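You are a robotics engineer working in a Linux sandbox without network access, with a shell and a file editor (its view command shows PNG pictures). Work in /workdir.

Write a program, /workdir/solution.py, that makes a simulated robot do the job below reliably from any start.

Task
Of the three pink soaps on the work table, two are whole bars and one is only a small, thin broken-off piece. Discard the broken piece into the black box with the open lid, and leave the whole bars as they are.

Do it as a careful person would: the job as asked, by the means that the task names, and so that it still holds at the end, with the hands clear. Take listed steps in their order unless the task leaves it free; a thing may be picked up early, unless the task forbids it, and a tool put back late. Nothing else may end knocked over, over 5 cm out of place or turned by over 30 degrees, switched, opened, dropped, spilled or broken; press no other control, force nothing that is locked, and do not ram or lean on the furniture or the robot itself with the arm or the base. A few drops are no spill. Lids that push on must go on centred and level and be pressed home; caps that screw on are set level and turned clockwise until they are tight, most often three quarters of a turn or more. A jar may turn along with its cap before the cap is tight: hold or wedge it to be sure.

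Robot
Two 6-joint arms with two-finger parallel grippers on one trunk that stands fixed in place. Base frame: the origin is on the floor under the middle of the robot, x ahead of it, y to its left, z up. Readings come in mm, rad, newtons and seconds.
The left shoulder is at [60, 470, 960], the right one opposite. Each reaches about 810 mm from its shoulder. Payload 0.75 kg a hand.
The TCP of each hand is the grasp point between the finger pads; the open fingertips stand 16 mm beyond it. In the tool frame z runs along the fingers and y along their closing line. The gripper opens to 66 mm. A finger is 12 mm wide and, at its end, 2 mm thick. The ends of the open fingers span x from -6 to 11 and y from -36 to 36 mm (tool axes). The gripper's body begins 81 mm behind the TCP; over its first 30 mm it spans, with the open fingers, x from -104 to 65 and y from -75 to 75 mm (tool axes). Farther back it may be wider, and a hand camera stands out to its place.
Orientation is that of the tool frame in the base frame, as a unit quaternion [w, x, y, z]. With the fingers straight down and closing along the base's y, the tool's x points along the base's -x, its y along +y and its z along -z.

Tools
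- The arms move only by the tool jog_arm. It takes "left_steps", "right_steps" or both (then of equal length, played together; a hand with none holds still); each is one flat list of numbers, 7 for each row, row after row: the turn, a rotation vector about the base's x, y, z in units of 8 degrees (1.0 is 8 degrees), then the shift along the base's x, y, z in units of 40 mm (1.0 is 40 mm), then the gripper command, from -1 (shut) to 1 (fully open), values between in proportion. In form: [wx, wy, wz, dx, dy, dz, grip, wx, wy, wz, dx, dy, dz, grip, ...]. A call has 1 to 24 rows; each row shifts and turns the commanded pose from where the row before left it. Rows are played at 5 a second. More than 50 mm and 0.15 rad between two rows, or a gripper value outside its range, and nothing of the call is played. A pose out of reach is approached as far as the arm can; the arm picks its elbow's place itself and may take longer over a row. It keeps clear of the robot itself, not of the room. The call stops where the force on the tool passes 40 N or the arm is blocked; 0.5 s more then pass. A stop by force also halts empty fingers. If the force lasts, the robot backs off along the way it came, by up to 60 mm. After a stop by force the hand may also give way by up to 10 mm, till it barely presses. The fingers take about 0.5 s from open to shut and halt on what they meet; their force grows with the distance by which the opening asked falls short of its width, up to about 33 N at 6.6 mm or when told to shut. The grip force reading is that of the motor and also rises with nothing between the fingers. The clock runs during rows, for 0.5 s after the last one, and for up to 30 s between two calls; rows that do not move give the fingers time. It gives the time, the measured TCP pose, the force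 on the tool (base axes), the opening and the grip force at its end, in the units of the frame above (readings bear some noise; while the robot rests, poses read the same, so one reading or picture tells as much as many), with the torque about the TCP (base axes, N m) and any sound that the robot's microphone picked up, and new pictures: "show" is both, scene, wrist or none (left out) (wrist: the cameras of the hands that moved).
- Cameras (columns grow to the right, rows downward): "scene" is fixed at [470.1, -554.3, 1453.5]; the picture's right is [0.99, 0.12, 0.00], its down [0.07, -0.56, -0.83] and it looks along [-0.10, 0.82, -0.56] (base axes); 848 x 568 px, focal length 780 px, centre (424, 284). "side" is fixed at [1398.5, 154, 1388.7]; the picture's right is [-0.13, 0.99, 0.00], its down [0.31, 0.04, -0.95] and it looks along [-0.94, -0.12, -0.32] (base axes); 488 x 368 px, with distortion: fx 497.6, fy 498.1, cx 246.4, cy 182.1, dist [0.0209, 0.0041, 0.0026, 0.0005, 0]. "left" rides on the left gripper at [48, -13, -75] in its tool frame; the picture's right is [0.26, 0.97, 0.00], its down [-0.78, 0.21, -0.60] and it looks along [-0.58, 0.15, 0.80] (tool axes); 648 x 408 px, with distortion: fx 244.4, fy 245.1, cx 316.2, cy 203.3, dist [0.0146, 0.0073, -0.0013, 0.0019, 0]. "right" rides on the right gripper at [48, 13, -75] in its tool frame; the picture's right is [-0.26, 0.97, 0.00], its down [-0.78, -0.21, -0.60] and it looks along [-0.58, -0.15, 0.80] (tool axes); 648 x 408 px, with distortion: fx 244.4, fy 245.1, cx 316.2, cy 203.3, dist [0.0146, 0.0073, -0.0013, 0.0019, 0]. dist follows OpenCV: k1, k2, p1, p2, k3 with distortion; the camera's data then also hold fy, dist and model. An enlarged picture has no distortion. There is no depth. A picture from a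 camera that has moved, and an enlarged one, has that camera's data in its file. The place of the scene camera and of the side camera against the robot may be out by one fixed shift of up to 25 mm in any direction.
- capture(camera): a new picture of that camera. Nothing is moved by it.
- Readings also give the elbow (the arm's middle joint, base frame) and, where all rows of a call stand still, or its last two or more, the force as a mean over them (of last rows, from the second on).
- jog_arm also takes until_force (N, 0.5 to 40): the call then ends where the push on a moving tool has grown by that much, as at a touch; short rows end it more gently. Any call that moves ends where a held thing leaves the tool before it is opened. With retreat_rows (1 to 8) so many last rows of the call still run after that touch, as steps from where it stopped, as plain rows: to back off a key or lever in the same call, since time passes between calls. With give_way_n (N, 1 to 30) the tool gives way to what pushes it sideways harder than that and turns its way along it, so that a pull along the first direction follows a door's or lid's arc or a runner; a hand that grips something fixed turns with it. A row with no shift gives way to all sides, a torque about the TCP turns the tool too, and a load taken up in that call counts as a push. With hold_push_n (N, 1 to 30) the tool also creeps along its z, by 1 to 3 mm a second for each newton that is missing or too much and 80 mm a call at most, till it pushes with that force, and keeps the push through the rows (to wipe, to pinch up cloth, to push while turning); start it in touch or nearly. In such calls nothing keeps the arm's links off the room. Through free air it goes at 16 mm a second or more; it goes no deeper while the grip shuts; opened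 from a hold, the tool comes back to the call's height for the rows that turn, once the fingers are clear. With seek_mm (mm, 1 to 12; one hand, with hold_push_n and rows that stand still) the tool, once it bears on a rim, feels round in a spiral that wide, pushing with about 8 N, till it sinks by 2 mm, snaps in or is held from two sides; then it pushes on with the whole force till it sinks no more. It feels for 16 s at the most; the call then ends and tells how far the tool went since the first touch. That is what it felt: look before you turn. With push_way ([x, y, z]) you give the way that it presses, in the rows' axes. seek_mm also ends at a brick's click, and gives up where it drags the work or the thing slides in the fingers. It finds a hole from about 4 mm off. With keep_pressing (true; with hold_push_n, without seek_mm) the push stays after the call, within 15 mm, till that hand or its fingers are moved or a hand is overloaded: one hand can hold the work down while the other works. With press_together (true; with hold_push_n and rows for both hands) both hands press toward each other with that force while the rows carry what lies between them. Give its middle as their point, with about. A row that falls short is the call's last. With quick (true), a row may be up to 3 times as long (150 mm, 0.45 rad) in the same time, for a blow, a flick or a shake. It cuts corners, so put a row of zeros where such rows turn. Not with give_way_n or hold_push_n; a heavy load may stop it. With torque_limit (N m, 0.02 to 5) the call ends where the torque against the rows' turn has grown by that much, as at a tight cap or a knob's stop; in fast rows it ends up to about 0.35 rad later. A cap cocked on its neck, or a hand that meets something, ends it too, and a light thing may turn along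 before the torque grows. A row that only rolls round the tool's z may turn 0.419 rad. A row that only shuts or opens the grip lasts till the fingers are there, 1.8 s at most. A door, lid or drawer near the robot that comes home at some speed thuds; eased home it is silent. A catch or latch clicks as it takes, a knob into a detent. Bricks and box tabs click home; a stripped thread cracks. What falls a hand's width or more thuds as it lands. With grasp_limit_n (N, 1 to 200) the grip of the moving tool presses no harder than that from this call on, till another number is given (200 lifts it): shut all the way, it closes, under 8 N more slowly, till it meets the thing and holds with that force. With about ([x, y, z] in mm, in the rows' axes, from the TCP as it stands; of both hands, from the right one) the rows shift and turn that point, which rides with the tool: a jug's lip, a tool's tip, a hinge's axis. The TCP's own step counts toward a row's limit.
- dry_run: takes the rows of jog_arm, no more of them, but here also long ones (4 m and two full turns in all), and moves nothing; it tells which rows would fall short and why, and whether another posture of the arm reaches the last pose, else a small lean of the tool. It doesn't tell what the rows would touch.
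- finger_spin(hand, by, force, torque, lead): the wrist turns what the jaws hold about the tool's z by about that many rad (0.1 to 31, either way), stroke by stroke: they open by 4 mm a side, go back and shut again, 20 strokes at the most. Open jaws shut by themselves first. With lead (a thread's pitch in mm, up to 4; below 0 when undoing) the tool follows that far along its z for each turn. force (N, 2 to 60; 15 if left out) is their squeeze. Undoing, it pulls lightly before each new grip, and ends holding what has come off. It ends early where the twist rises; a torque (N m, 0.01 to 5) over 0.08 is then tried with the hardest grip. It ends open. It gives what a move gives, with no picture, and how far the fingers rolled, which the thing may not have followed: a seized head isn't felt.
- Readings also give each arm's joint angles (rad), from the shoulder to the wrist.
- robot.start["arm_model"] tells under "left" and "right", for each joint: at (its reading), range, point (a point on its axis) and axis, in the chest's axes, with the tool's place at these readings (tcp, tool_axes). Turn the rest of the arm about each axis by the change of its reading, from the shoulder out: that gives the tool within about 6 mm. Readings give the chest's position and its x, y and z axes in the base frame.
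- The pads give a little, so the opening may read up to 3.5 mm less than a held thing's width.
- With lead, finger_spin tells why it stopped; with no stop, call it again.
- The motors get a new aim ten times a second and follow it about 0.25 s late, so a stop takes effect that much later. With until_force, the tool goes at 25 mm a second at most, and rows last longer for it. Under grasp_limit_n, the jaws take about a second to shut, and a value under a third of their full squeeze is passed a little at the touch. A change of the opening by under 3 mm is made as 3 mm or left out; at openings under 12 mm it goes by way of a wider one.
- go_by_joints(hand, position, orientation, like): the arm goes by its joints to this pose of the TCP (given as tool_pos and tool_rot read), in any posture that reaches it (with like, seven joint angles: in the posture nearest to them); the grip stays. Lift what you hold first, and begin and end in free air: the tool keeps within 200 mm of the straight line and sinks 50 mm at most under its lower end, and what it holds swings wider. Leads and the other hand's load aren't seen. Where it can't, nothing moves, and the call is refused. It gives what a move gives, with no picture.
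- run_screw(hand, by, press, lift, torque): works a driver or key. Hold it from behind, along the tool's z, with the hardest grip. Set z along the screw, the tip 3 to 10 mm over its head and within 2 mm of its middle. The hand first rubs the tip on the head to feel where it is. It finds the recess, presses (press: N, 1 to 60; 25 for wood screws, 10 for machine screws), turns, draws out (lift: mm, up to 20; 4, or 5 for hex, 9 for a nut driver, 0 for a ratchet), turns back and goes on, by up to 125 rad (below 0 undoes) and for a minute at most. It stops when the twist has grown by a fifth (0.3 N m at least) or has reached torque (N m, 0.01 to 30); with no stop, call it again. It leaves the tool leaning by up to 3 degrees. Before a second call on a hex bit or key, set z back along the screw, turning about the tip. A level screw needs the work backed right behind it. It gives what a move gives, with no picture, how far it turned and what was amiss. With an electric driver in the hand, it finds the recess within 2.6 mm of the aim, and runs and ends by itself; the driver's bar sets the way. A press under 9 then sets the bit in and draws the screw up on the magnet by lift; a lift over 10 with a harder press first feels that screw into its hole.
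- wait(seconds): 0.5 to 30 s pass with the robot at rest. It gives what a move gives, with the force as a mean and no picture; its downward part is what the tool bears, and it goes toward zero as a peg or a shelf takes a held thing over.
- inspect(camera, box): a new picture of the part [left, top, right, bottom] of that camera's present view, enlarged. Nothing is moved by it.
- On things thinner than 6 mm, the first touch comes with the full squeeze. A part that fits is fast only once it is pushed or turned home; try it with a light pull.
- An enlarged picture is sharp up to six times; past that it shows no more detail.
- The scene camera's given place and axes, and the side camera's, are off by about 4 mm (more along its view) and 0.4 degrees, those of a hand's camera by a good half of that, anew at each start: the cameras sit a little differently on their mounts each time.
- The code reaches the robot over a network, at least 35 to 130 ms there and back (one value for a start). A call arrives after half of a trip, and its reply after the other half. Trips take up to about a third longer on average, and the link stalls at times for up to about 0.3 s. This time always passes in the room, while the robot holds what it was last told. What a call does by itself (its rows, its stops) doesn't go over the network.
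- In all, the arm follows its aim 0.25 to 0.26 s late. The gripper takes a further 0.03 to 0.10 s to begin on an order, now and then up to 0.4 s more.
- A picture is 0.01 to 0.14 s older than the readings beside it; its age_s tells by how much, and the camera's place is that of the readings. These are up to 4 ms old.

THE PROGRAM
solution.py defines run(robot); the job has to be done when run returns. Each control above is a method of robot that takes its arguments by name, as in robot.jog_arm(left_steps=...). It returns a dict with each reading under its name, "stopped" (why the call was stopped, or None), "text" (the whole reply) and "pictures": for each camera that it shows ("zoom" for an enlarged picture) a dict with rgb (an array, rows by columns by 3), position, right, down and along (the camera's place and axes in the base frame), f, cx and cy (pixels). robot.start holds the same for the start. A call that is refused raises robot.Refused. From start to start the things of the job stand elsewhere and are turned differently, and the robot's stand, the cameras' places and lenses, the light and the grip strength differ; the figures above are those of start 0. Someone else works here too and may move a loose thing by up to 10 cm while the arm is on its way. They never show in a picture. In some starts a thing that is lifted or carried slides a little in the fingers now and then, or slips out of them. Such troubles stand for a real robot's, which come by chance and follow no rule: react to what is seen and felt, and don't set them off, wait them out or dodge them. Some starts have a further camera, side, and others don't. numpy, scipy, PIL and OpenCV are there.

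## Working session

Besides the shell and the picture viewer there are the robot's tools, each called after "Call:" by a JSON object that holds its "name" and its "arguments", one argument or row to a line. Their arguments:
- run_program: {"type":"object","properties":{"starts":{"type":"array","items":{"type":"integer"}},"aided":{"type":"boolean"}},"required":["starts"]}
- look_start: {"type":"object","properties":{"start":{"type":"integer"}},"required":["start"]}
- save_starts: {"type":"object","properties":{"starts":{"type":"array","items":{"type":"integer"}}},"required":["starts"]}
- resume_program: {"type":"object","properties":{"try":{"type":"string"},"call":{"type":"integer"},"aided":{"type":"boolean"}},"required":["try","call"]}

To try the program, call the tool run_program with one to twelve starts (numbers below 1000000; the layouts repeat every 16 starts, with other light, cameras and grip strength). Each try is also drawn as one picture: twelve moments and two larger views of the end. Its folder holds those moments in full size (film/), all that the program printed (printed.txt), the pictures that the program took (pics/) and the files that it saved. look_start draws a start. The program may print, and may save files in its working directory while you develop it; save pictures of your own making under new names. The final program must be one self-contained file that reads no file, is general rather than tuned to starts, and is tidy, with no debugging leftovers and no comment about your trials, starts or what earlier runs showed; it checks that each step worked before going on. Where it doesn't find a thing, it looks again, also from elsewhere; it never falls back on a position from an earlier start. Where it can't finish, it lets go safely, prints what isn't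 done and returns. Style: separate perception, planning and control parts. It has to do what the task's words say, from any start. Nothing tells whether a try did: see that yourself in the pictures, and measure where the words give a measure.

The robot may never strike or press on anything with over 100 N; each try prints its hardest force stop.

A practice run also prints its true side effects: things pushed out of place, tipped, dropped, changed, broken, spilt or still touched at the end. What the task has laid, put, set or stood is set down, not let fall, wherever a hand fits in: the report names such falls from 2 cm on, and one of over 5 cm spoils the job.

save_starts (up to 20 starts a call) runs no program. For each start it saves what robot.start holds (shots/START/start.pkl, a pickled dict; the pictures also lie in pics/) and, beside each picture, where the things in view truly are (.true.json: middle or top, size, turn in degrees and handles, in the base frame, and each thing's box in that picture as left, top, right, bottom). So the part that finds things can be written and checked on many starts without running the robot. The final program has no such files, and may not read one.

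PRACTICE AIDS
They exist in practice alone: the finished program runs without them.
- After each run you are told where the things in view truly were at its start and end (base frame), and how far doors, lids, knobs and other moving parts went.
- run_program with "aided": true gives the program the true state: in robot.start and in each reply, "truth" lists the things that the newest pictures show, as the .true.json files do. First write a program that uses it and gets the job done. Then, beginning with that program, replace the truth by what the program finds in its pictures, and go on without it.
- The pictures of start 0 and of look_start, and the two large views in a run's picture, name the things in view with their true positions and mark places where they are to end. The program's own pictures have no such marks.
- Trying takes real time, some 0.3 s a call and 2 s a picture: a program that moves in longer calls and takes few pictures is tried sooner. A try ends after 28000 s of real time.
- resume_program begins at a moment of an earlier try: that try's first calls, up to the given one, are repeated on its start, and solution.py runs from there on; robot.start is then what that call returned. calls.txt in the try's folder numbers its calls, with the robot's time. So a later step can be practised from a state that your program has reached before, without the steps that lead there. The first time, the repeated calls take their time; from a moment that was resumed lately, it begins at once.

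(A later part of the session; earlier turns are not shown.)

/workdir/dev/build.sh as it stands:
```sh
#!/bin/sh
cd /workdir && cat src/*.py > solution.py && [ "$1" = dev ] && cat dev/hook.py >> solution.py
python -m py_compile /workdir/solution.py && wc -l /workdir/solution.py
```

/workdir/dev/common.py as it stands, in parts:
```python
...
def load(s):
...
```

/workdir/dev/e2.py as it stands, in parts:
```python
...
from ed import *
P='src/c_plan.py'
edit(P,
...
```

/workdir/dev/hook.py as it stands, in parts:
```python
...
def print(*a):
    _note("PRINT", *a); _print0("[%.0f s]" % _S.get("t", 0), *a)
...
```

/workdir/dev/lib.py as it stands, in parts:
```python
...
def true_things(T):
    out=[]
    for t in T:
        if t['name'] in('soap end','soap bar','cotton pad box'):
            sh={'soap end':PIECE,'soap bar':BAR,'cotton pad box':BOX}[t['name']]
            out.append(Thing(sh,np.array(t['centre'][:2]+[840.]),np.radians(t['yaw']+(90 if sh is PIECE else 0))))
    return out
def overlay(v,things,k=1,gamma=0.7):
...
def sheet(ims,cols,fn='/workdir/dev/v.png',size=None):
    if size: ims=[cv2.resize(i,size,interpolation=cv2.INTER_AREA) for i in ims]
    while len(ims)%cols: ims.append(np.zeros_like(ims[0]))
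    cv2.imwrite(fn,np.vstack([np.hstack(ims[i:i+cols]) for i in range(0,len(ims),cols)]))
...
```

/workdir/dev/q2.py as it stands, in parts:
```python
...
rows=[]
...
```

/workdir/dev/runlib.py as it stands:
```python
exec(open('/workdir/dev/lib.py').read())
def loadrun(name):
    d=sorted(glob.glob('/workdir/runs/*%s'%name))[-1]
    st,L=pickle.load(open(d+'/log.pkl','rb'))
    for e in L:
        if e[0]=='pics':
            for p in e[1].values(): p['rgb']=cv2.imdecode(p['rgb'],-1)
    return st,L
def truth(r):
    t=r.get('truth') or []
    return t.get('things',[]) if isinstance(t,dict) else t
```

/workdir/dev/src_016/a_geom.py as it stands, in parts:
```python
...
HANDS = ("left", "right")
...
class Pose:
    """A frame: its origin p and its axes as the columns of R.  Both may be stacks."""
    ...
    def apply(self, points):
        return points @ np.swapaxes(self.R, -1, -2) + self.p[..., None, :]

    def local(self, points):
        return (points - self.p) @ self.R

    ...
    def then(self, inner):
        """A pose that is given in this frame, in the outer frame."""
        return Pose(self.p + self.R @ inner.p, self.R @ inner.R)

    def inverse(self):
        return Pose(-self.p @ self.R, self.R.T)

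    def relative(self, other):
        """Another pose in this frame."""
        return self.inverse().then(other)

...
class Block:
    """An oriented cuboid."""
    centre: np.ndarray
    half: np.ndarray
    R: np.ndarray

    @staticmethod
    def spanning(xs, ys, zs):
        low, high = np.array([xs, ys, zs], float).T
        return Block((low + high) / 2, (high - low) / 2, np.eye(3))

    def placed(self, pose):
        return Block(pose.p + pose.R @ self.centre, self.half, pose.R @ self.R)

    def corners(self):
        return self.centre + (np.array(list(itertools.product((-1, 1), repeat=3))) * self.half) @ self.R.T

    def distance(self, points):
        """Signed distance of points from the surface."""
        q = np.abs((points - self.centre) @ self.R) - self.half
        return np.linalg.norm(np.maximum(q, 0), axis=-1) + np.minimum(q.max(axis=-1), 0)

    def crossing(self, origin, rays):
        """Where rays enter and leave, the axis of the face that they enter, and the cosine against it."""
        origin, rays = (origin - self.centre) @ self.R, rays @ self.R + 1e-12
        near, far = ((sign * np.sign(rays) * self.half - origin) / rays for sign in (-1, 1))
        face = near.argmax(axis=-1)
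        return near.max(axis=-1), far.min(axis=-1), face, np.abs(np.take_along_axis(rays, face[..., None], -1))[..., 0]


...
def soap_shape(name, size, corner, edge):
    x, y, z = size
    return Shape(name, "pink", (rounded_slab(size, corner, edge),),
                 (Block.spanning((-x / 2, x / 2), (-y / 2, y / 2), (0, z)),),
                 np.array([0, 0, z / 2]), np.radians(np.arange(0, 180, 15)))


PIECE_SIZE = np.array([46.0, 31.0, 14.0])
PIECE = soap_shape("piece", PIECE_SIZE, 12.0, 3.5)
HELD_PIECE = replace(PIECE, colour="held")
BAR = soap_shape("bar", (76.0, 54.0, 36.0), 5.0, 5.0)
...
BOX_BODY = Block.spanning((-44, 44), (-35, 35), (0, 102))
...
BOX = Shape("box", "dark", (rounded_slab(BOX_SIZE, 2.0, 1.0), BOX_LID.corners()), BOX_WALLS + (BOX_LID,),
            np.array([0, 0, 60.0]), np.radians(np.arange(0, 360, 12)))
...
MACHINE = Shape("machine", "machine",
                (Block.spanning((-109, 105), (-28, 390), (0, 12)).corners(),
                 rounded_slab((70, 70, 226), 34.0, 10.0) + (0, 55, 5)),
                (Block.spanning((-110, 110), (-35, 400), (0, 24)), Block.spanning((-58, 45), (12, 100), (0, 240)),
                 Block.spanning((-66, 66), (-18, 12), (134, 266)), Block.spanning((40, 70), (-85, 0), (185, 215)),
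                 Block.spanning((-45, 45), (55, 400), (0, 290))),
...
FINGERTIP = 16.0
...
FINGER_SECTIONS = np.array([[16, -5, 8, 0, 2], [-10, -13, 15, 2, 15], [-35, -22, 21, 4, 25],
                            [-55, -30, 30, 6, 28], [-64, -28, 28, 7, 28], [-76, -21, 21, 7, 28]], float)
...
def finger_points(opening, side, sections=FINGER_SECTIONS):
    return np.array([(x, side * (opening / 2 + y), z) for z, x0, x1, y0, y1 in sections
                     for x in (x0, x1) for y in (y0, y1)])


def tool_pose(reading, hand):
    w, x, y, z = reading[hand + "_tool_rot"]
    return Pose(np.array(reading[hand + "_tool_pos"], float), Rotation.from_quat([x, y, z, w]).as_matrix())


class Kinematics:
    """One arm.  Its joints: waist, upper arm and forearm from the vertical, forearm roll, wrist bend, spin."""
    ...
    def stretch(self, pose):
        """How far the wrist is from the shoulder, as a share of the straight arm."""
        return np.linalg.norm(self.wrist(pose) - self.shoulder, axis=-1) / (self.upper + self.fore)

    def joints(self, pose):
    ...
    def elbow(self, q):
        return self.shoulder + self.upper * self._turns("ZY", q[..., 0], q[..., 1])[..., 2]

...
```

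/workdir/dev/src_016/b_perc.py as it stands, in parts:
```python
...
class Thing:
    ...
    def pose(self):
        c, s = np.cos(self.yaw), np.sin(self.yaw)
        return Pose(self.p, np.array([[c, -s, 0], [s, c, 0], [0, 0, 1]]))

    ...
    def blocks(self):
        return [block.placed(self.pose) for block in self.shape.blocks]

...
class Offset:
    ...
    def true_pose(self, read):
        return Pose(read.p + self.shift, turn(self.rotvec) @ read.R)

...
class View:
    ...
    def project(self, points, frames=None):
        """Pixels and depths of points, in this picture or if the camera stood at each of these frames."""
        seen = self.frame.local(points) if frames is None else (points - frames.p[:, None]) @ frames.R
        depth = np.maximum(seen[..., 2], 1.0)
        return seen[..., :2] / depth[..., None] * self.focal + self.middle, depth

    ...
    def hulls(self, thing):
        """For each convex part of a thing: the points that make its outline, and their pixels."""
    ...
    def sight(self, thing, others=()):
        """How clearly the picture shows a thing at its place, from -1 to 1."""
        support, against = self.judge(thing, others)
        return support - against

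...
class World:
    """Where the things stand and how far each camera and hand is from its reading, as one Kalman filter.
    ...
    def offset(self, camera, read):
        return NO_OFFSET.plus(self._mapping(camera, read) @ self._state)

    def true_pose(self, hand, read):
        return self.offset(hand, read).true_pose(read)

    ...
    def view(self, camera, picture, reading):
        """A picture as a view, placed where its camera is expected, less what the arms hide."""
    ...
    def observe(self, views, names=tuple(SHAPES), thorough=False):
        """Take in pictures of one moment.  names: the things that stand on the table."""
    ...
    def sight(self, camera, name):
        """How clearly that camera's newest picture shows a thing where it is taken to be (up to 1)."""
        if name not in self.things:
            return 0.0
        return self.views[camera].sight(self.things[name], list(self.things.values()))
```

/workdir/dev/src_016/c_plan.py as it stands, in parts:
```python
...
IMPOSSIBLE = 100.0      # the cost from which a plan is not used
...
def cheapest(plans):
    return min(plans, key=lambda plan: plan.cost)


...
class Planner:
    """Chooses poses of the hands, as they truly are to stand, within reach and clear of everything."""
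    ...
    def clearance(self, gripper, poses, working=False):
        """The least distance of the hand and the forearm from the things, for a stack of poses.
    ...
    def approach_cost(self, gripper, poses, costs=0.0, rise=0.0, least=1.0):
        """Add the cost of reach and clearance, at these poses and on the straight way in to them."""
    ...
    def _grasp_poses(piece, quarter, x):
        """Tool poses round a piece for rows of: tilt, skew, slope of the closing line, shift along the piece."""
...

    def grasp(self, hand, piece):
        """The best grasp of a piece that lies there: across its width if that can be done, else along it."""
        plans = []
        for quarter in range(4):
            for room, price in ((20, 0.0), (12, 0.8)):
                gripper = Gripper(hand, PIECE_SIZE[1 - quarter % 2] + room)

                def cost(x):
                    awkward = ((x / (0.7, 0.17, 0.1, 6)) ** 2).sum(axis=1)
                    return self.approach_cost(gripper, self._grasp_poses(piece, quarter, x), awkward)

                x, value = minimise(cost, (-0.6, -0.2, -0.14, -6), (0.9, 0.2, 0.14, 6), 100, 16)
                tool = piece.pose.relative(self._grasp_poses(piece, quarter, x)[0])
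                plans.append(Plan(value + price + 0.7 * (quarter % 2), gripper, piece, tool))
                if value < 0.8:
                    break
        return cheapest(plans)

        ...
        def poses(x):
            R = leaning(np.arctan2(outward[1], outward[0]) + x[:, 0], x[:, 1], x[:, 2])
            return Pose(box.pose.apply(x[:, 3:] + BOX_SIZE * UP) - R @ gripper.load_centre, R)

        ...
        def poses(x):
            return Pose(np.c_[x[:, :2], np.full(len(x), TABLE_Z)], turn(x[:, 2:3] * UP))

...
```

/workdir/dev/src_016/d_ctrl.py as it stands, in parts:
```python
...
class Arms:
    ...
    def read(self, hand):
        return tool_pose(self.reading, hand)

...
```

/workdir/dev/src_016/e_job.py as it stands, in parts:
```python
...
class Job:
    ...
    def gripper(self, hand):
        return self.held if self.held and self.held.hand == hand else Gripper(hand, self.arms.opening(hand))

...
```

```bash
cd /workdir && cat > dev/offline.py <<'E'
# replay an unaided try from its saved pictures; the start dict comes from a logged run of the same start
exec(open('/workdir/dev/runlib.py').read())
import os,re
def pic(d,n,c):
    p=json.load(open('%s/pics/%03d_%s.json'%(d,n,c))); p['rgb']=cv2.imread('%s/pics/%03d_%s.png'%(d,n,c))[:,:,::-1].copy(); return p
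def campose(p): return Pose(np.array(p['position'],float),Rotation.from_matrix(np.array([p['right'],p['down'],p['along']]).T).as_matrix())
def looks(d,st,widths):
    mount={h:tool_pose(st,h).relative(campose(st['pictures'][h])) for h in HANDS}
    K={h:Kinematics(st,h) for h in HANDS}
    items=sorted((int(m[1]),m[2]) for m in (re.match(r'(\d+)_(\w+)\.png',f) for f in os.listdir(d+'/pics')) if m and int(m[1]))
    groups=[]
    for n,c in items:
        if c in HANDS and (not groups or groups[-1][0]!=n): groups.append((n,{}))
        groups[-1][1][c]=pic(d,n,c)
    r={k:v for k,v in st.items() if k!='pictures'}
    for n,g in groups:
        r=dict(r)
        for h in HANDS:
            if h in g:
                T=campose(g[h]).then(mount[h].inverse()); x,y,z,w=Rotation.from_matrix(T.R).as_quat()
                r[h+'_tool_pos']=T.p; r[h+'_tool_rot']=[w,x,y,z]; r[h+'_elbow']=K[h].elbow(K[h].joints(T))
                r[h+'_gripper_width']=widths(n,h)
        yield n,g,r
if __name__=='__main__':
    d='/workdir/runs/016_start67284'; st,_=loadrun('017_start67284'); w=World(st)
    for c in ('scene','side','left','right'): w.observe([w.view(c,st['pictures'][c],st)])
    ims=[]
    for n,g,r in looks(d,st,lambda n,h: 51 if h=='left' and (10<=n<=13 or 56<=n<=65) else 66):
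        if n>65: break
        vs=[w.view(c,g[c],r) for c in ('scene','side','left','right') if c in g]
        w.observe(vs,thorough=len(vs)>2 or n==16)
        T=w.true_pose('left',tool_pose(r,'left')); P=w.things['piece']; v=w.views['left']
        print(n,'piece',P.p,'yaw %.0f'%np.degrees(P.yaw),'in tool',T.local(P.core),'tool',T.p,'tilt %.0f'%np.degrees(np.arccos(-T.R[2,2])),'off',v.offset.shift,np.degrees(v.offset.rotvec),'sight',[round(w.sight(x.camera,'piece'),2) for x in vs],'mach',w.things['machine'].p, 'bar',[w.things[b].p for b in('bar 1','bar 2')])
        if n in(27,34,41,56,62,65):
            im=overlay(v,list(w.things.values()),2)
            for s in(-1,1):
                for q in v.project(T.apply(finger_points(r['left_gripper_width'],s,FINGER_SECTIONS[:1])))[0]: cv2.circle(im,tuple(np.round(2*q).astype(int)),2,(0,255,0),-1)
            ims.append(im[80:480,340:1000])
    sheet(ims,3)
E
python dev/offline.py
```

```text
4 piece [559.7  96.2 839.6] yaw 144 in tool [-279.1   -8.1  372.3] tool [ 273.8  306.5 1147.5] tilt 13 off [ 4.1 -6.4 -0. ] [-3.3  1.   1.2] sight [1.0, 1.0, 1.0, 1.0] mach [671.3 226.9 840. ] bar [array([450.9, 175.5, 840.1]), array([450.7, -74.6, 840.1])]
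10 piece [560.2  96.3 839.6] yaw 144 in tool [-10.4   1.8  83.3] tool [528.  119.5 920.6] tilt 21 off [ 5.2 -4.9 -0.2] [-3.2  0.9  2.4] sight [0.52, 0.97] mach [671.7 227.1 840. ] bar [array([451.3, 175.7, 840.1]), array([451.1, -74.4, 840.1])]
13 piece [560.2  96.2 839.7] yaw 144 in tool [-0.1  0.1 83.6] tool [535.4 115.8 924.1] tilt 22 off [ 5.2 -4.9 -0.2] [-3.2  0.9  2.3] sight [0.42, 0.97] mach [671.7 227.1 840. ] bar [array([451.4, 175.7, 840.1]), array([451.2, -74.4, 840.1])]Traceback (most recent call last):
  File "/workdir/dev/offline.py", line 32, in <module>
    T=w.true_pose('left',tool_pose(r,'left')); P=w.things['piece']; v=w.views['left']
                                                 ~~~~~~~~^^^^^^^^^
KeyError: 'piece'
```

View /workdir/dev/v.png

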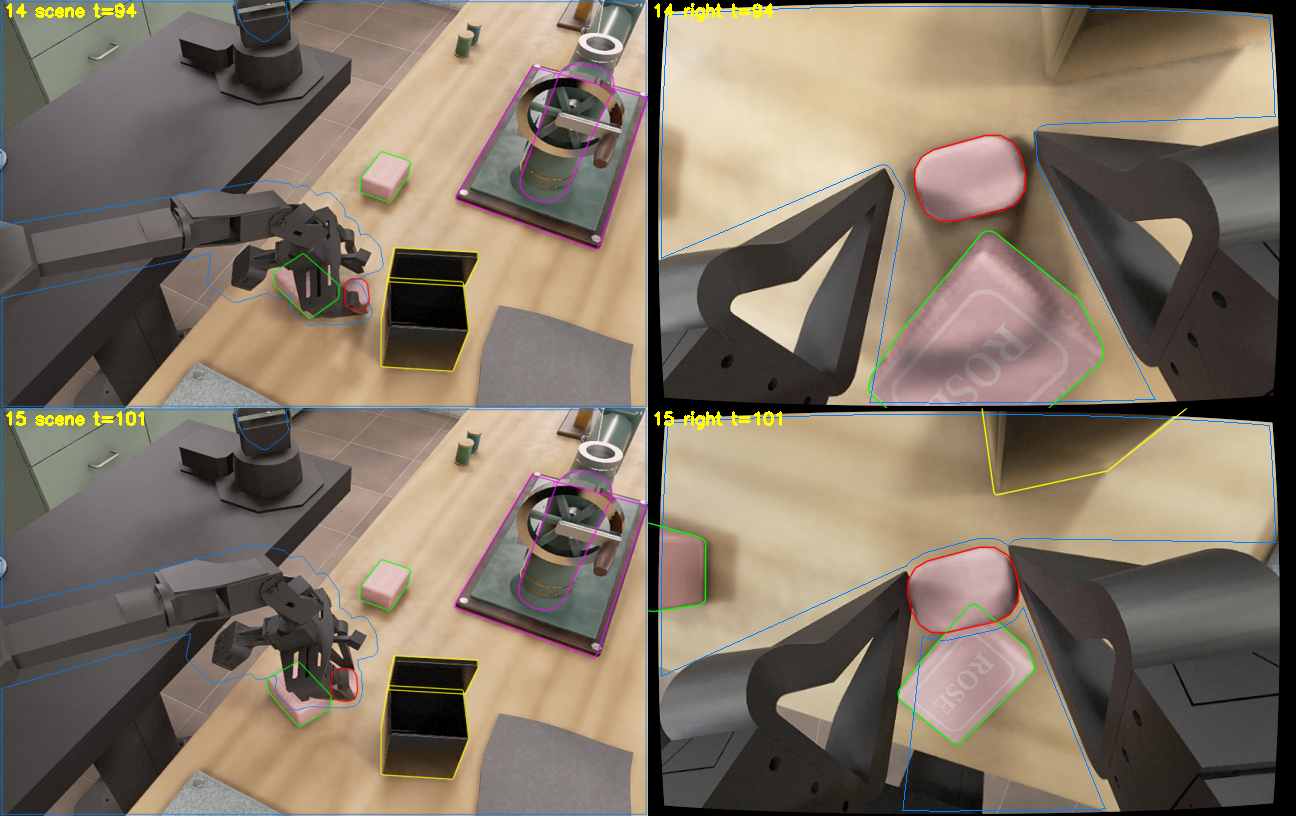

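```bash
cd /workdir && sed -i "s/w.observe(vs,thorough=len(vs)>2 or n==16)/w.observe(vs,thorough=len(vs)>2)\n        if 'piece' not in w.things: print(n,'no piece'); continue/" dev/offline.py && python dev/offline.py
```

```text
4 piece [559.7  96.2 839.6] yaw 144 in tool [-279.1   -8.1  372.3] tool [ 273.8  306.5 1147.5] tilt 13 off [ 4.1 -6.4 -0. ] [-3.3  1.   1.2] sight [1.0, 1.0, 1.0, 1.0] mach [671.3 226.9 840. ] bar [array([450.9, 175.5, 840.1]), array([450.7, -74.6, 840.1])]
10 piece [560.2  96.3 839.6] yaw 144 in tool [-10.4   1.8  83.3] tool [528.  119.5 920.6] tilt 21 off [ 5.2 -4.9 -0.2] [-3.2  0.9  2.4] sight [0.52, 0.97] mach [671.7 227.1 840. ] bar [array([451.3, 175.7, 840.1]), array([451.1, -74.4, 840.1])]
13 piece [560.2  96.2 839.7] yaw 144 in tool [-0.1  0.1 83.6] tool [535.4 115.8 924.1] tilt 22 off [ 5.2 -4.9 -0.2] [-3.2  0.9  2.3] sight [0.42, 0.97] mach [671.7 227.1 840. ] bar [array([451.4, 175.7, 840.1]), array([451.2, -74.4, 840.1])]
16 no piece
21 piece [614.2 149.  839.9] yaw 141 in tool [-289.9   65.7  376.5] tool [ 269.8  307.3 1140.9] tilt 14 off [ 1.8 -8.5 -0. ] [-2.9  0.5  1.4] sight [0.25, 0.9, 1.0, 0.97] mach [674.5 229.1 840.1] bar [array([452. , 176.1, 840.2]), array([451.6, -73.6, 840. ])]
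27 piece [613.7 148.8 839.9] yaw 142 in tool [ -1.3 -11.5  90.9] tool [549.7 119.  905.3] tilt 49 off [ 0.8  0.2 -5.7] [-2.9  0.5  2. ] sight [0.25, 0.98] mach [674.4 229.1 840.1] bar [array([452. , 176.3, 840.2]), array([451.6, -73.4, 840. ])]
30 piece [613.5 148.7 839.9] yaw 141 in tool [ 0.3  0.7 90.9] tool [557.3 110.3 907.1] tilt 49 off [ 1.2  0.3 -5.8] [-2.8  0.4  1.8] sight [0.25, 0.97] mach [674.3 229.1 840.1] bar [array([452.1, 176.3, 840.2]), array([451.6, -73.4, 840. ])]
34 piece [613.5 148.7 839.9] yaw 141 in tool [-0.5  0.5 53. ] tool [580.5 126.4 881.8] tilt 48 off [ 1.   0.9 -5.9] [-2.9  0.2  1.8] sight [0.25, 0.81] mach [674.3 229.2 840.1] bar [array([452.2, 176.3, 840.2]), array([451.6, -73.5, 840. ])]
38 piece [613.5 148.6 839.9] yaw 142 in tool [-1.5  0.9 32.1] tool [593.5 134.  867.3] tilt 48 off [ 0.9  1.1 -6. ] [-2.9  0.   1.8] sight [0.21, 0.52] mach [674.4 229.1 840.1] bar [array([452.2, 176.3, 840.2]), array([451.7, -73.6, 840. ])]
41 piece [613.6 148.7 839.9] yaw 142 in tool [-0.5 -0.7 22.7] tool [598.9 139.6 861.6] tilt 48 off [ 0.8  1.1 -6. ] [-3.  -0.1  1.8] sight [0.17, 0.47] mach [674.4 229.1 840.1] bar [array([452.1, 176.3, 840.2]), array([451.9, -73.6, 840. ])]
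50 piece [651.1 160.4 840.4] yaw 26 in tool [-302.5   93.   401.5] tool [ 276.1  306.8 1162.5] tilt 14 off [ 0.  -8.5  0.6] [-2.8  0.2  1.5] sight [0.0, 0.35, 1.0, 0.88] mach [674.7 229.5 840.1] bar [array([452.1, 176.6, 840.2]), array([451.7, -73.3, 840. ])]
56 piece [651.  160.1 840.3] yaw 25 in tool [-1.9 -6.6 88. ] tool [585.1 135.1 900.4] tilt 52 off [ 2.5  1.2 -5.4] [-3.1  0.   2.3] sight [0.0, 0.85] mach [674.7 229.4 840.1] bar [array([452.1, 176.7, 840.2]), array([451.7, -73.3, 840. ])]
59 piece [650.9 159.9 840.3] yaw 24 in tool [ 1.2  2.5 51.8] tool [615.5 141.2 880.2] tilt 52 off [ 2.5  1.5 -4.7] [-3.3  0.1  2.2] sight [0.0, 0.75] mach [674.7 229.3 840.1] bar [array([452.1, 176.6, 840.2]), array([451.8, -73.4, 840. ])]
62 piece [651.5 160.3 840.3] yaw 24 in tool [-4.1 -2.  31.2] tool [626.4 150.5 863.7] tilt 51 off [ 2.1  1.5 -4.8] [-3.3 -0.   2.2] sight [0.0, 0.2] mach [674.8 229.4 840.1] bar [array([452.1, 176.6, 840.3]), array([451.8, -73.4, 840. ])]
65 piece [652.  160.6 840.3] yaw 24 in tool [-1.3 -0.4 20.1] tool [636.8 154.  858.8] tilt 51 off [ 2.   1.4 -4.7] [-3.4 -0.   2.2] sight [0.0, 0.07] mach [674.9 229.5 840.1] bar [array([452.2, 176.5, 840.3]), array([451.8, -73.4, 840. ])]
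```

View /workdir/dev/v.png

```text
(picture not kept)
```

```bash
cd /workdir && cat dev/mv.py; cat > dev/off2.py <<'E'
src=open('/workdir/dev/offline.py').read().split("if __name__")[0]; exec(src)
d='/workdir/runs/016_start96743'; st,_=loadrun('017_start96743'); w=World(st)
for c in ('scene','side','left','right'):
    if c in st['pictures']: w.observe([w.view(c,st['pictures'][c],st)])
for n,g,r in looks(d,st,lambda n,h: 51 if h=='right' and (10<=n<=17 or 31<=n<=44 or n>=61) else 66):
    if n>77: break
    vs=[w.view(c,g[c],r) for c in ('scene','side','left','right') if c in g]
    w.observe(vs,thorough=len(vs)>2 or n==50)
    if 'piece' not in w.things: print(n,'no piece'); continue
    T=w.true_pose('right',tool_pose(r,'right')); P=w.things['piece']
    print(n,'piece',P.p,'yaw %.0f'%np.degrees(P.yaw),'in tool',T.local(P.core),'tool',T.p,'z',T.R[:,2].round(2).tolist(),'bar',[w.things[b].p for b in('bar 1','bar 2')])
E
python dev/off2.py
```

```text
exec(open('/workdir/dev/runlib.py').read())
# when did things truly move
for name in sys.argv[1:]:
    st,L=loadrun(name); last={}; print('==',name); held=False
    def take(r,tag):
        for t in truth(r):
            if t['name'] not in('cotton pad box','soap bar'): continue
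            c=np.array(t['centre']); key=t['name']+(' a' if t['name']=='soap bar' and abs(abs(t['yaw'])-90)<30 else '')
            if key in last and (np.linalg.norm(c-last[key][0])>0.5 or abs(t['yaw']-last[key][1])>0.5): print('   t=%.0f'%r['time_s'],tag,key,c-last[key][0],t['yaw']-last[key][1])
            last[key]=(c,t['yaw'])
    take(st,'')
    for i,e in enumerate(L):
        if e[0]=='pics': take(e[2],'held' if L[i+1][0]=='obs' and L[i+1][6] else 'free')
4 piece [364.4  95.  840.2] yaw 26 in tool [-292.7  176.   380.1] tool [ 269.1 -309.1 1145.2] z [0.14, 0.19, -0.97] bar [array([401.9, -72. , 839.9]), array([402.6, 177.9, 840. ])]
10 piece [364.2  94.9 840.3] yaw 26 in tool [-5.1  7.2 81.9] tool [323.9  64.4 912.3] z [0.49, 0.27, -0.83] bar [array([401.7, -71.8, 839.9]), array([402.4, 178. , 840. ])]
14 piece [364.3  95.  840.3] yaw 27 in tool [ 2.1 -1.7 83.6] tool [324.4  72.8 917.4] z [0.49, 0.29, -0.82] bar [array([401.9, -71.6, 840. ]), array([402.4, 178. , 840. ])]
17 piece [370.9  37.2 840. ] yaw 30 in tool [ 20.9 -53.3  34.7] tool [342.   81.9 887.6] z [0.48, 0.29, -0.83] bar [array([401.8, -71.7, 839.9]), array([402.4, 178. , 840. ])]
23 piece [370.7  37.3 840.1] yaw 30 in tool [-244.9  131.8  389.6] tool [ 272.7 -307.6 1164.4] z [0.13, 0.2, -0.97] bar [array([402. , -71.8, 839.9]), array([402.7, 178. , 840.1])]
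31 piece [370.8  37.7 840.4] yaw 30 in tool [ 1.6 -7.7 82.7] tool [347.8  15.8 924.1] z [0.31, 0.17, -0.94] bar [array([402.1, -71.4, 840. ]), array([402.6, 177.7, 840. ])]
34 piece [370.8  37.8 840.4] yaw 30 in tool [ 1.7  2.2 79. ] tool [342.6  23.3 919.8] z [0.33, 0.2, -0.92] bar [array([402.3, -71. , 840. ]), array([402.6, 177.6, 840. ])]
38 piece [371.   37.8 840.5] yaw 30 in tool [ 5.1  0.4 42.2] tool [353.4  27.2 884.8] z [0.32, 0.2, -0.93] bar [array([402.3, -71. , 840. ]), array([402.5, 177.6, 840. ])]
41 piece [371.   37.9 840.5] yaw 30 in tool [ 4.2  0.9 24.8] tool [359.3  31.9 869. ] z [0.32, 0.2, -0.93] bar [array([402.4, -71. , 840. ]), array([402.5, 177.7, 840. ])]
44 piece [371.1  38.  840.5] yaw 30 in tool [ 2.4  1.  13. ] tool [364.4  35.1 858.7] z [0.32, 0.2, -0.93] bar [array([402.5, -71.1, 840. ]), array([402.5, 177.7, 840. ])]
50 piece [332.5  12.  840.9] yaw 39 in tool [-54.8   1.4  60.1] tool [359.1  30.5 922.6] z [0.29, 0.15, -0.95] bar [array([402.4, -71.1, 840. ]), array([402.5, 177.7, 840. ])]
55 piece [332.3  11.7 840.8] yaw 39 in tool [-216.4  153.4  368.5] tool [ 271.4 -304.  1168.5] z [0.13, 0.15, -0.98] bar [array([402.7, -71.3, 840. ]), array([402.9, 177.9, 840. ])]
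61 piece [331.9  11.7 840.7] yaw 39 in tool [-4.5  1.2 87.9] tool [319.3   2.  934.3] z [0.11, 0.07, -0.99] bar [array([402.7, -71.1, 840. ]), array([402.8, 177.9, 840. ])]
66 piece [331.6  11.7 840.7] yaw 39 in tool [-1.   0.5 78. ] tool [320.6   3.1 924.5] z [0.13, 0.1, -0.99] bar [array([402.6, -71.4, 840. ]), array([402.9, 177.8, 840. ])]
70 piece [331.6  11.7 840.6] yaw 38 in tool [ 2.8  1.3 44.4] tool [328.4   7.4 891.7] z [0.14, 0.11, -0.98] bar [array([402.7, -71.3, 840. ]), array([402.9, 177.9, 840. ])]
73 piece [331.7  11.6 840.5] yaw 38 in tool [ 0.4  0.4 22.2] tool [329.3   9.3 869.5] z [0.13, 0.1, -0.99] bar [array([402.8, -71.3, 840. ]), array([402.9, 177.9, 840. ])]
77 piece [331.9  11.7 840.4] yaw 39 in tool [ 1.6  0.2 10.8] tool [331.8  11.4 858.4] z [0.14, 0.11, -0.98] bar [array([402.8, -71.4, 840. ]), array([402.9, 177.9, 840. ])]
```

```bash
cd /workdir && cat dev/common.py; grep -l "480\|uniform(50" dev/*.py; ls shots | tr '\n' ' '; cat dev/q8.py | head -50
```

```text
import pickle, json, numpy as np, cv2
from scipy.spatial.transform import Rotation as Rot
def load(s):
    d=pickle.load(open(f'/workdir/shots/{s}/start.pkl','rb'))
    T=[];seen=set()
    for c in d['pictures']:
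        for t in json.load(open(f'/workdir/shots/{s}/pics/000_{c}.true.json'))['things']:
            k=(t['name'],tuple(t['centre']))
            if k in seen: continue
            seen.add(k);T.append(t)
    return d,T
def proj(p,X):
    R=np.array([p['right'],p['down'],p['along']])
    c=(np.atleast_2d(X)-p['position'])@R.T
    x=c[:,0]/c[:,2];y=c[:,1]/c[:,2]
    if 'dist' in p:
        k1,k2,p1,p2,k3=p['dist'];r2=x*x+y*y;g=1+k1*r2+k2*r2*r2+k3*r2**3
        x,y=x*g+2*p1*x*y+p2*(r2+2*x*x),y*g+p1*(r2+2*y*y)+2*p2*x*y
    return np.c_[p['f']*x+p['cx'],p.get('fy',p['f'])*y+p['cy']]
def corners(t):
    s=np.array(t['size'])/2
    P=np.array([[a,b,c] for a in(-1,1) for b in(-1,1) for c in(-1,1)])*s
    return P@Rot.from_euler('z',t['yaw'],degrees=True).as_matrix().T+t['centre']
E=[(i,j) for i in range(8) for j in range(i) if bin(i^j).count('1')==1]
def drawbox(im,p,C,col=(0,255,0),k=1,off=(0,0)):
    u=(proj(p,C)-off+0.5)*k-0.5
    for i,j in E: cv2.line(im,tuple(np.round(u[i]*16).astype(int)),tuple(np.round(u[j]*16).astype(int)),col,1,cv2.LINE_AA,4)
dev/g2.py
dev/offline.py
dev/s3.py
dev/solution_final_candidate_1.py
dev/t3.py
0 1 10 11 12 13 14 15 16 17 18 19 2 20 21 22 23 24 25 26 27 28 29 3 30 31 32 33 34 35 4 5 6 7 8 9 exec(open('/workdir/dev/runlib.py').read())
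for name in sys.argv[1:]:
    st,L=pickle.load(open('/workdir/runs/%s/log.pkl'%name,'rb')); T=true_things(truth(st)); last=[t for t in T if t.shape is PIECE]
    last=last[0] if last else None
    for i,e in enumerate(L[:-1]):
        if e[0]=='pics':
            if L[i+1][0]=='obs' and L[i+1][6]: break
            TT=true_things(truth(e[2])); t=[t for t in TT if t.shape is PIECE]
            if t and last and np.linalg.norm(t[0].p-last.p)>6:
                pts=t[0].pose.apply(PIECE.hulls[0])
                print(name,'t=%.0f'%e[2]['time_s'],last.p[:2],'->',t[0].p[:2],'d %.0f'%np.linalg.norm(t[0].p-last.p),'turn %.0f'%np.degrees(t[0].yaw-last.yaw),'gaps',[(o.shape.name,round(min(b.distance(pts).min() for b in o.blocks()))) for o in TT if o.shape is not PIECE])
            if t: last=t[0]
```

```bash
cd /workdir && cat dev/s3.py; echo ------; cat dev/g2.py
```

```text
exec(open('/workdir/dev/lib.py').read())
for s in range(36):
    d,T=load(s); w=World(d); bx=min(t.p[0] for t in true_things(T) if t.shape is BAR)
    for c in ('scene',):
        v=w.view(c,d['pictures'][c],d)
        g=np.array(np.meshgrid(np.arange(200,520,10),np.arange(-400,480,10),840.)).reshape(3,-1,32).transpose(2,1,0)
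        sh=v.shows(g); wd=v.at(v.maps['wood'],v.project(g)[0])*sh
        share=wd.sum(1)/np.maximum(sh.sum(1),1)
        print('%2d'%s,c[:2],int(bx),''.join('%d'%min(9,10*x) for x in share), 'edge',200+10*np.argmax(share>0.5*share.max()), 'piece x',[int(t.p[0]) for t in true_things(T) if t.shape is PIECE])
------
# how often the whole job can be planned after the piece has been moved by 50 to 100 mm
exec(open('/workdir/dev/runlib.py').read())
import time
rng=np.random.default_rng(int(sys.argv[2])); tot=np.zeros(2); t0=time.time(); rows=[]; cs=[]
for s in eval(sys.argv[1]):
    d,T=load(s); w=World(d); tr=true_things(T)
    w.things={'box':[t for t in tr if t.shape is BOX][0]}
    for i,t in enumerate([t for t in tr if t.shape is BAR]): w.things['bar %d'%(i+1)]=t
    cr=[t for t in T if 'crank' in t['name']][0]; m=w.things['machine']=Thing(MACHINE,np.array(cr['pivot'][:2]+[840.]),0.)
    pl=Planner(w); t0_=[t for t in tr if t.shape is PIECE][0]; n=0
    while n<30:
        a=rng.uniform(0,7); p=t0_.p+rng.uniform(50,100)*np.array([np.cos(a),np.sin(a),0]); t=Thing(PIECE,p,t0_.yaw)
        pts=t.pose.apply(PIECE.hulls[0])
        gap=min(bl.distance(pts).min() for o in w.things.values() if o.shape is not PIECE for bl in ([BOX_BODY.placed(o.pose)] if o.shape is BOX else o.blocks()))
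        if p[0]<m.p[0]-275 or gap<12: continue
        n+=1; w.things['piece']=t
        c=pl.grasp('left',t).cost
        if c>6: c=min(c,pl.grasp('right',t).cost)
        tot+=[c<IMPOSSIBLE,1]; cs.append(c)
        if c>=IMPOSSIBLE: rows.append((s,*p[:2].round(),round(np.degrees(t.yaw)),round(gap)))
print(tot,'%.0fs'%(time.time()-t0),np.percentile(cs,[50,90,95])); print(' '.join('%d:(%d,%d,%d|%d)'%r for r in rows))
```

```bash
cd /workdir && cat > dev/g3.py <<'E'
# depth of the fingertips on the flat sides of the piece in planned grasps, after random moves of 50 to 100 mm
exec(open('/workdir/dev/runlib.py').read())
import time
def depth(plan):
    T=plan.tool; axis=np.abs(T.R[:2,1]).argmax()
    half=PIECE_SIZE/2; flat=half-np.array([12,12,3.5]); flat[axis]=half[axis]
    c=PIECE.core+np.array(list(itertools.product((-1,1),repeat=3)))*flat
    q=T.local(c); return min((FINGERTIP-q[np.sign(q[:,1])==s,2]).max() for s in(-1,1)),axis,np.degrees(np.arccos(-T.R[2,2]))
rng=np.random.default_rng(int(sys.argv[2])); t0=time.time(); rows=[]
for s in eval(sys.argv[1]):
    d,T=load(s); w=World(d); tr=true_things(T)
    w.things={'box':[t for t in tr if t.shape is BOX][0]}
    for i,t in enumerate([t for t in tr if t.shape is BAR]): w.things['bar %d'%(i+1)]=t
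    cr=[t for t in T if 'crank' in t['name']][0]; m=w.things['machine']=Thing(MACHINE,np.array(cr['pivot'][:2]+[840.]),0.)
    pl=Planner(w); t0_=[t for t in tr if t.shape is PIECE][0]; n=0
    while n<21:
        a=rng.uniform(0,7); p=t0_.p+(n>0)*rng.uniform(50,100)*np.array([np.cos(a),np.sin(a),0]); t=Thing(PIECE,p,t0_.yaw)
        pts=t.pose.apply(PIECE.hulls[0])
        gap=min(bl.distance(pts).min() for o in w.things.values() if o.shape is not PIECE for bl in ([BOX_BODY.placed(o.pose)] if o.shape is BOX else o.blocks()))
        if n and (p[0]<m.p[0]-275 or gap<12): continue
        w.things['piece']=t
        g=pl.grasp('left',t)
        if g.cost>1.5: g=cheapest([g,pl.grasp('right',t)])
        P=g.pose()
        rows.append((s,n,*p[:2],g.cost,*depth(g),w.arms[g.gripper.hand].stretch(P),pl.clearance(g.gripper,P[None],True)[0])); n+=1
R=np.array(rows); ok=R[:,4]<IMPOSSIBLE
print('%.0fs'%(time.time()-t0),'impossible',(~ok).sum(),'of',len(R),'lengthwise',(R[ok,6]==0).sum())
print('depth pct',np.percentile(R[ok,5],[0,1,3,5,10,50]),'unmoved',R[R[:,1]==0,5])
for r in R[ok][np.argsort(R[ok,5])[:14]]: print('  s%d (%d,%d) cost %.1f depth %.1f axis %d tilt %.0f stretch %.3f clr %.1f'%(r[0],*r[2:]))
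E
python dev/g3.py "range(16)" 1
```

```text
254s impossible 2 of 336 lengthwise 58
depth pct [-1.4  3.   5.   5.8  7.1  9.4] unmoved [ 8.4 10.1  9.6  8.9 10.9  9.5  9.   9.1  9.1  9.1  9.4 10.5 10.   9.5  9.7  8.7]
  s4 (610,147) cost 9.3 depth -1.4 axis 0 tilt 50 stretch 0.970 clr 6.5
  s15 (615,81) cost 3.1 depth 0.1 axis 0 tilt 46 stretch 0.913 clr 12.7
  s15 (573,149) cost 5.6 depth 1.2 axis 0 tilt 35 stretch 0.900 clr 2.8
  s13 (458,-9) cost 3.6 depth 3.0 axis 0 tilt 22 stretch 0.917 clr 5.2
  s4 (609,130) cost 5.4 depth 3.1 axis 1 tilt 36 stretch 0.875 clr 5.1
  s13 (467,-13) cost 2.3 depth 4.4 axis 0 tilt 28 stretch 0.852 clr 7.8
  s15 (590,5) cost 4.7 depth 4.4 axis 1 tilt 46 stretch 0.928 clr 11.3
  s11 (464,-65) cost 2.4 depth 4.5 axis 0 tilt 6 stretch 0.922 clr 9.9
  s10 (397,-5) cost 1.7 depth 4.8 axis 0 tilt 25 stretch 0.910 clr 20.2
  s15 (584,94) cost 2.0 depth 4.9 axis 0 tilt 43 stretch 0.896 clr 18.1
  s2 (493,110) cost 1.5 depth 5.0 axis 0 tilt 29 stretch 0.766 clr 12.2
  s4 (533,167) cost 3.5 depth 5.1 axis 0 tilt 5 stretch 0.917 clr 5.0
  s2 (495,105) cost 1.5 depth 5.2 axis 0 tilt 31 stretch 0.765 clr 11.1
  s14 (460,-8) cost 1.8 depth 5.4 axis 0 tilt 37 stretch 0.905 clr 28.5
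```

```bash
cd /workdir && python - <<'E'
def sub(p,old,new):
    s=open(p).read(); assert s.count(old)==1,(p,old); open(p,'w').write(s.replace(old,new))
sub('src/a_geom.py','''PIECE = soap_shape("piece", PIECE_SIZE, 12.0, 3.5)
''','''PIECE_CORNER, PIECE_EDGE = 12.0, 3.5      # the radii by which it is rounded
PIECE = soap_shape("piece", PIECE_SIZE, PIECE_CORNER, PIECE_EDGE)
''')
sub('src/c_plan.py','''    def grasp(self, hand, piece):
''','''    @staticmethod
    def _bite(piece, quarter, poses):
        """How far both fingertips reach onto the flat of the piece's sides.  Its round corners squeeze out."""
        fingers, across = poses.R[..., 2], 1 - quarter % 2
        flat = PIECE_SIZE / 2 - (PIECE_CORNER, PIECE_CORNER, PIECE_EDGE)
        flat[across] = -PIECE_SIZE[across] / 2
        return FINGERTIP - ((piece.core - poses.p) * fingers).sum(axis=1) + np.abs(fingers @ piece.pose.R) @ flat

    def grasp(self, hand, piece):
''')
sub('src/c_plan.py','''                    awkward = ((x / (0.7, 0.17, 0.1, 6)) ** 2).sum(axis=1)
                    return self.approach_cost(gripper, self._grasp_poses(piece, quarter, x), awkward)
''','''                    poses = self._grasp_poses(piece, quarter, x)
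                    awkward = ((x / (0.7, 0.17, 0.1, 6)) ** 2).sum(axis=1)
                    shallow = (np.maximum(7.5 - self._bite(piece, quarter, poses), 0) / 2) ** 2
                    return self.approach_cost(gripper, poses, awkward + shallow)
''')
E
python dev/g3.py "range(16)" 1
```

```text
273s impossible 1 of 336 lengthwise 59
depth pct [0.2 6.6 6.9 7.1 7.6 9.4] unmoved [ 8.5 10.2  9.9  9.2 10.4  9.5  9.   9.   9.   9.   9.3 10.8 10.   9.5  9.6 10. ]
  s4 (610,147) cost 23.3 depth 0.2 axis 0 tilt 46 stretch 0.975 clr 5.1
  s15 (573,149) cost 9.3 depth 4.6 axis 0 tilt 33 stretch 0.911 clr 1.1
  s15 (590,5) cost 6.2 depth 6.2 axis 1 tilt 46 stretch 0.932 clr 12.2
  s15 (584,94) cost 2.3 depth 6.6 axis 0 tilt 42 stretch 0.917 clr 19.6
  s2 (495,105) cost 1.5 depth 6.7 axis 0 tilt 26 stretch 0.799 clr 9.9
  s4 (617,101) cost 2.6 depth 6.7 axis 1 tilt 41 stretch 0.879 clr 10.8
  s2 (487,106) cost 1.4 depth 6.9 axis 0 tilt 28 stretch 0.771 clr 11.0
  s12 (534,85) cost 1.3 depth 6.9 axis 0 tilt 26 stretch 0.877 clr 11.8
  s15 (528,137) cost 1.7 depth 6.9 axis 1 tilt 5 stretch 0.932 clr 15.3
  s15 (615,81) cost 3.4 depth 6.9 axis 0 tilt 46 stretch 0.945 clr 11.9
  s15 (542,143) cost 3.4 depth 6.9 axis 1 tilt 4 stretch 0.950 clr 12.5
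  s6 (589,184) cost 1.7 depth 7.0 axis 0 tilt 28 stretch 0.911 clr 12.4
  s6 (553,255) cost 2.8 depth 7.1 axis 1 tilt 8 stretch 0.932 clr 12.3
  s15 (588,100) cost 2.1 depth 7.1 axis 0 tilt 34 stretch 0.930 clr 23.1
```

```bash
cd /workdir && sh dev/build.sh && awk 'length>120' solution.py | wc -l && diff dev/solution_final_candidate_1.py solution.py; cp solution.py dev/solution_final_candidate_2.py
```

```text
1555 /workdir/solution.py
0
154c154,155
< PIECE = soap_shape("piece", PIECE_SIZE, 12.0, 3.5)
---
> PIECE_CORNER, PIECE_EDGE = 12.0, 3.5      # the radii by which it is rounded
> PIECE = soap_shape("piece", PIECE_SIZE, PIECE_CORNER, PIECE_EDGE)
1024a1026,1033
>     @staticmethod
>     def _bite(piece, quarter, poses):
>         """How far both fingertips reach onto the flat of the piece's sides.  Its round corners squeeze out."""
>         fingers, across = poses.R[..., 2], 1 - quarter % 2
>         flat = PIECE_SIZE / 2 - (PIECE_CORNER, PIECE_CORNER, PIECE_EDGE)
>         flat[across] = -PIECE_SIZE[across] / 2
>         return FINGERTIP - ((piece.core - poses.p) * fingers).sum(axis=1) + np.abs(fingers @ piece.pose.R) @ flat
> 
1032a1042
>                     poses = self._grasp_poses(piece, quarter, x)
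1034c1044,1045
<                     return self.approach_cost(gripper, self._grasp_poses(piece, quarter, x), awkward)
---
>                     shallow = (np.maximum(7.5 - self._bite(piece, quarter, poses), 0) / 2) ** 2
>                     return self.approach_cost(gripper, poses, awkward + shallow)
```

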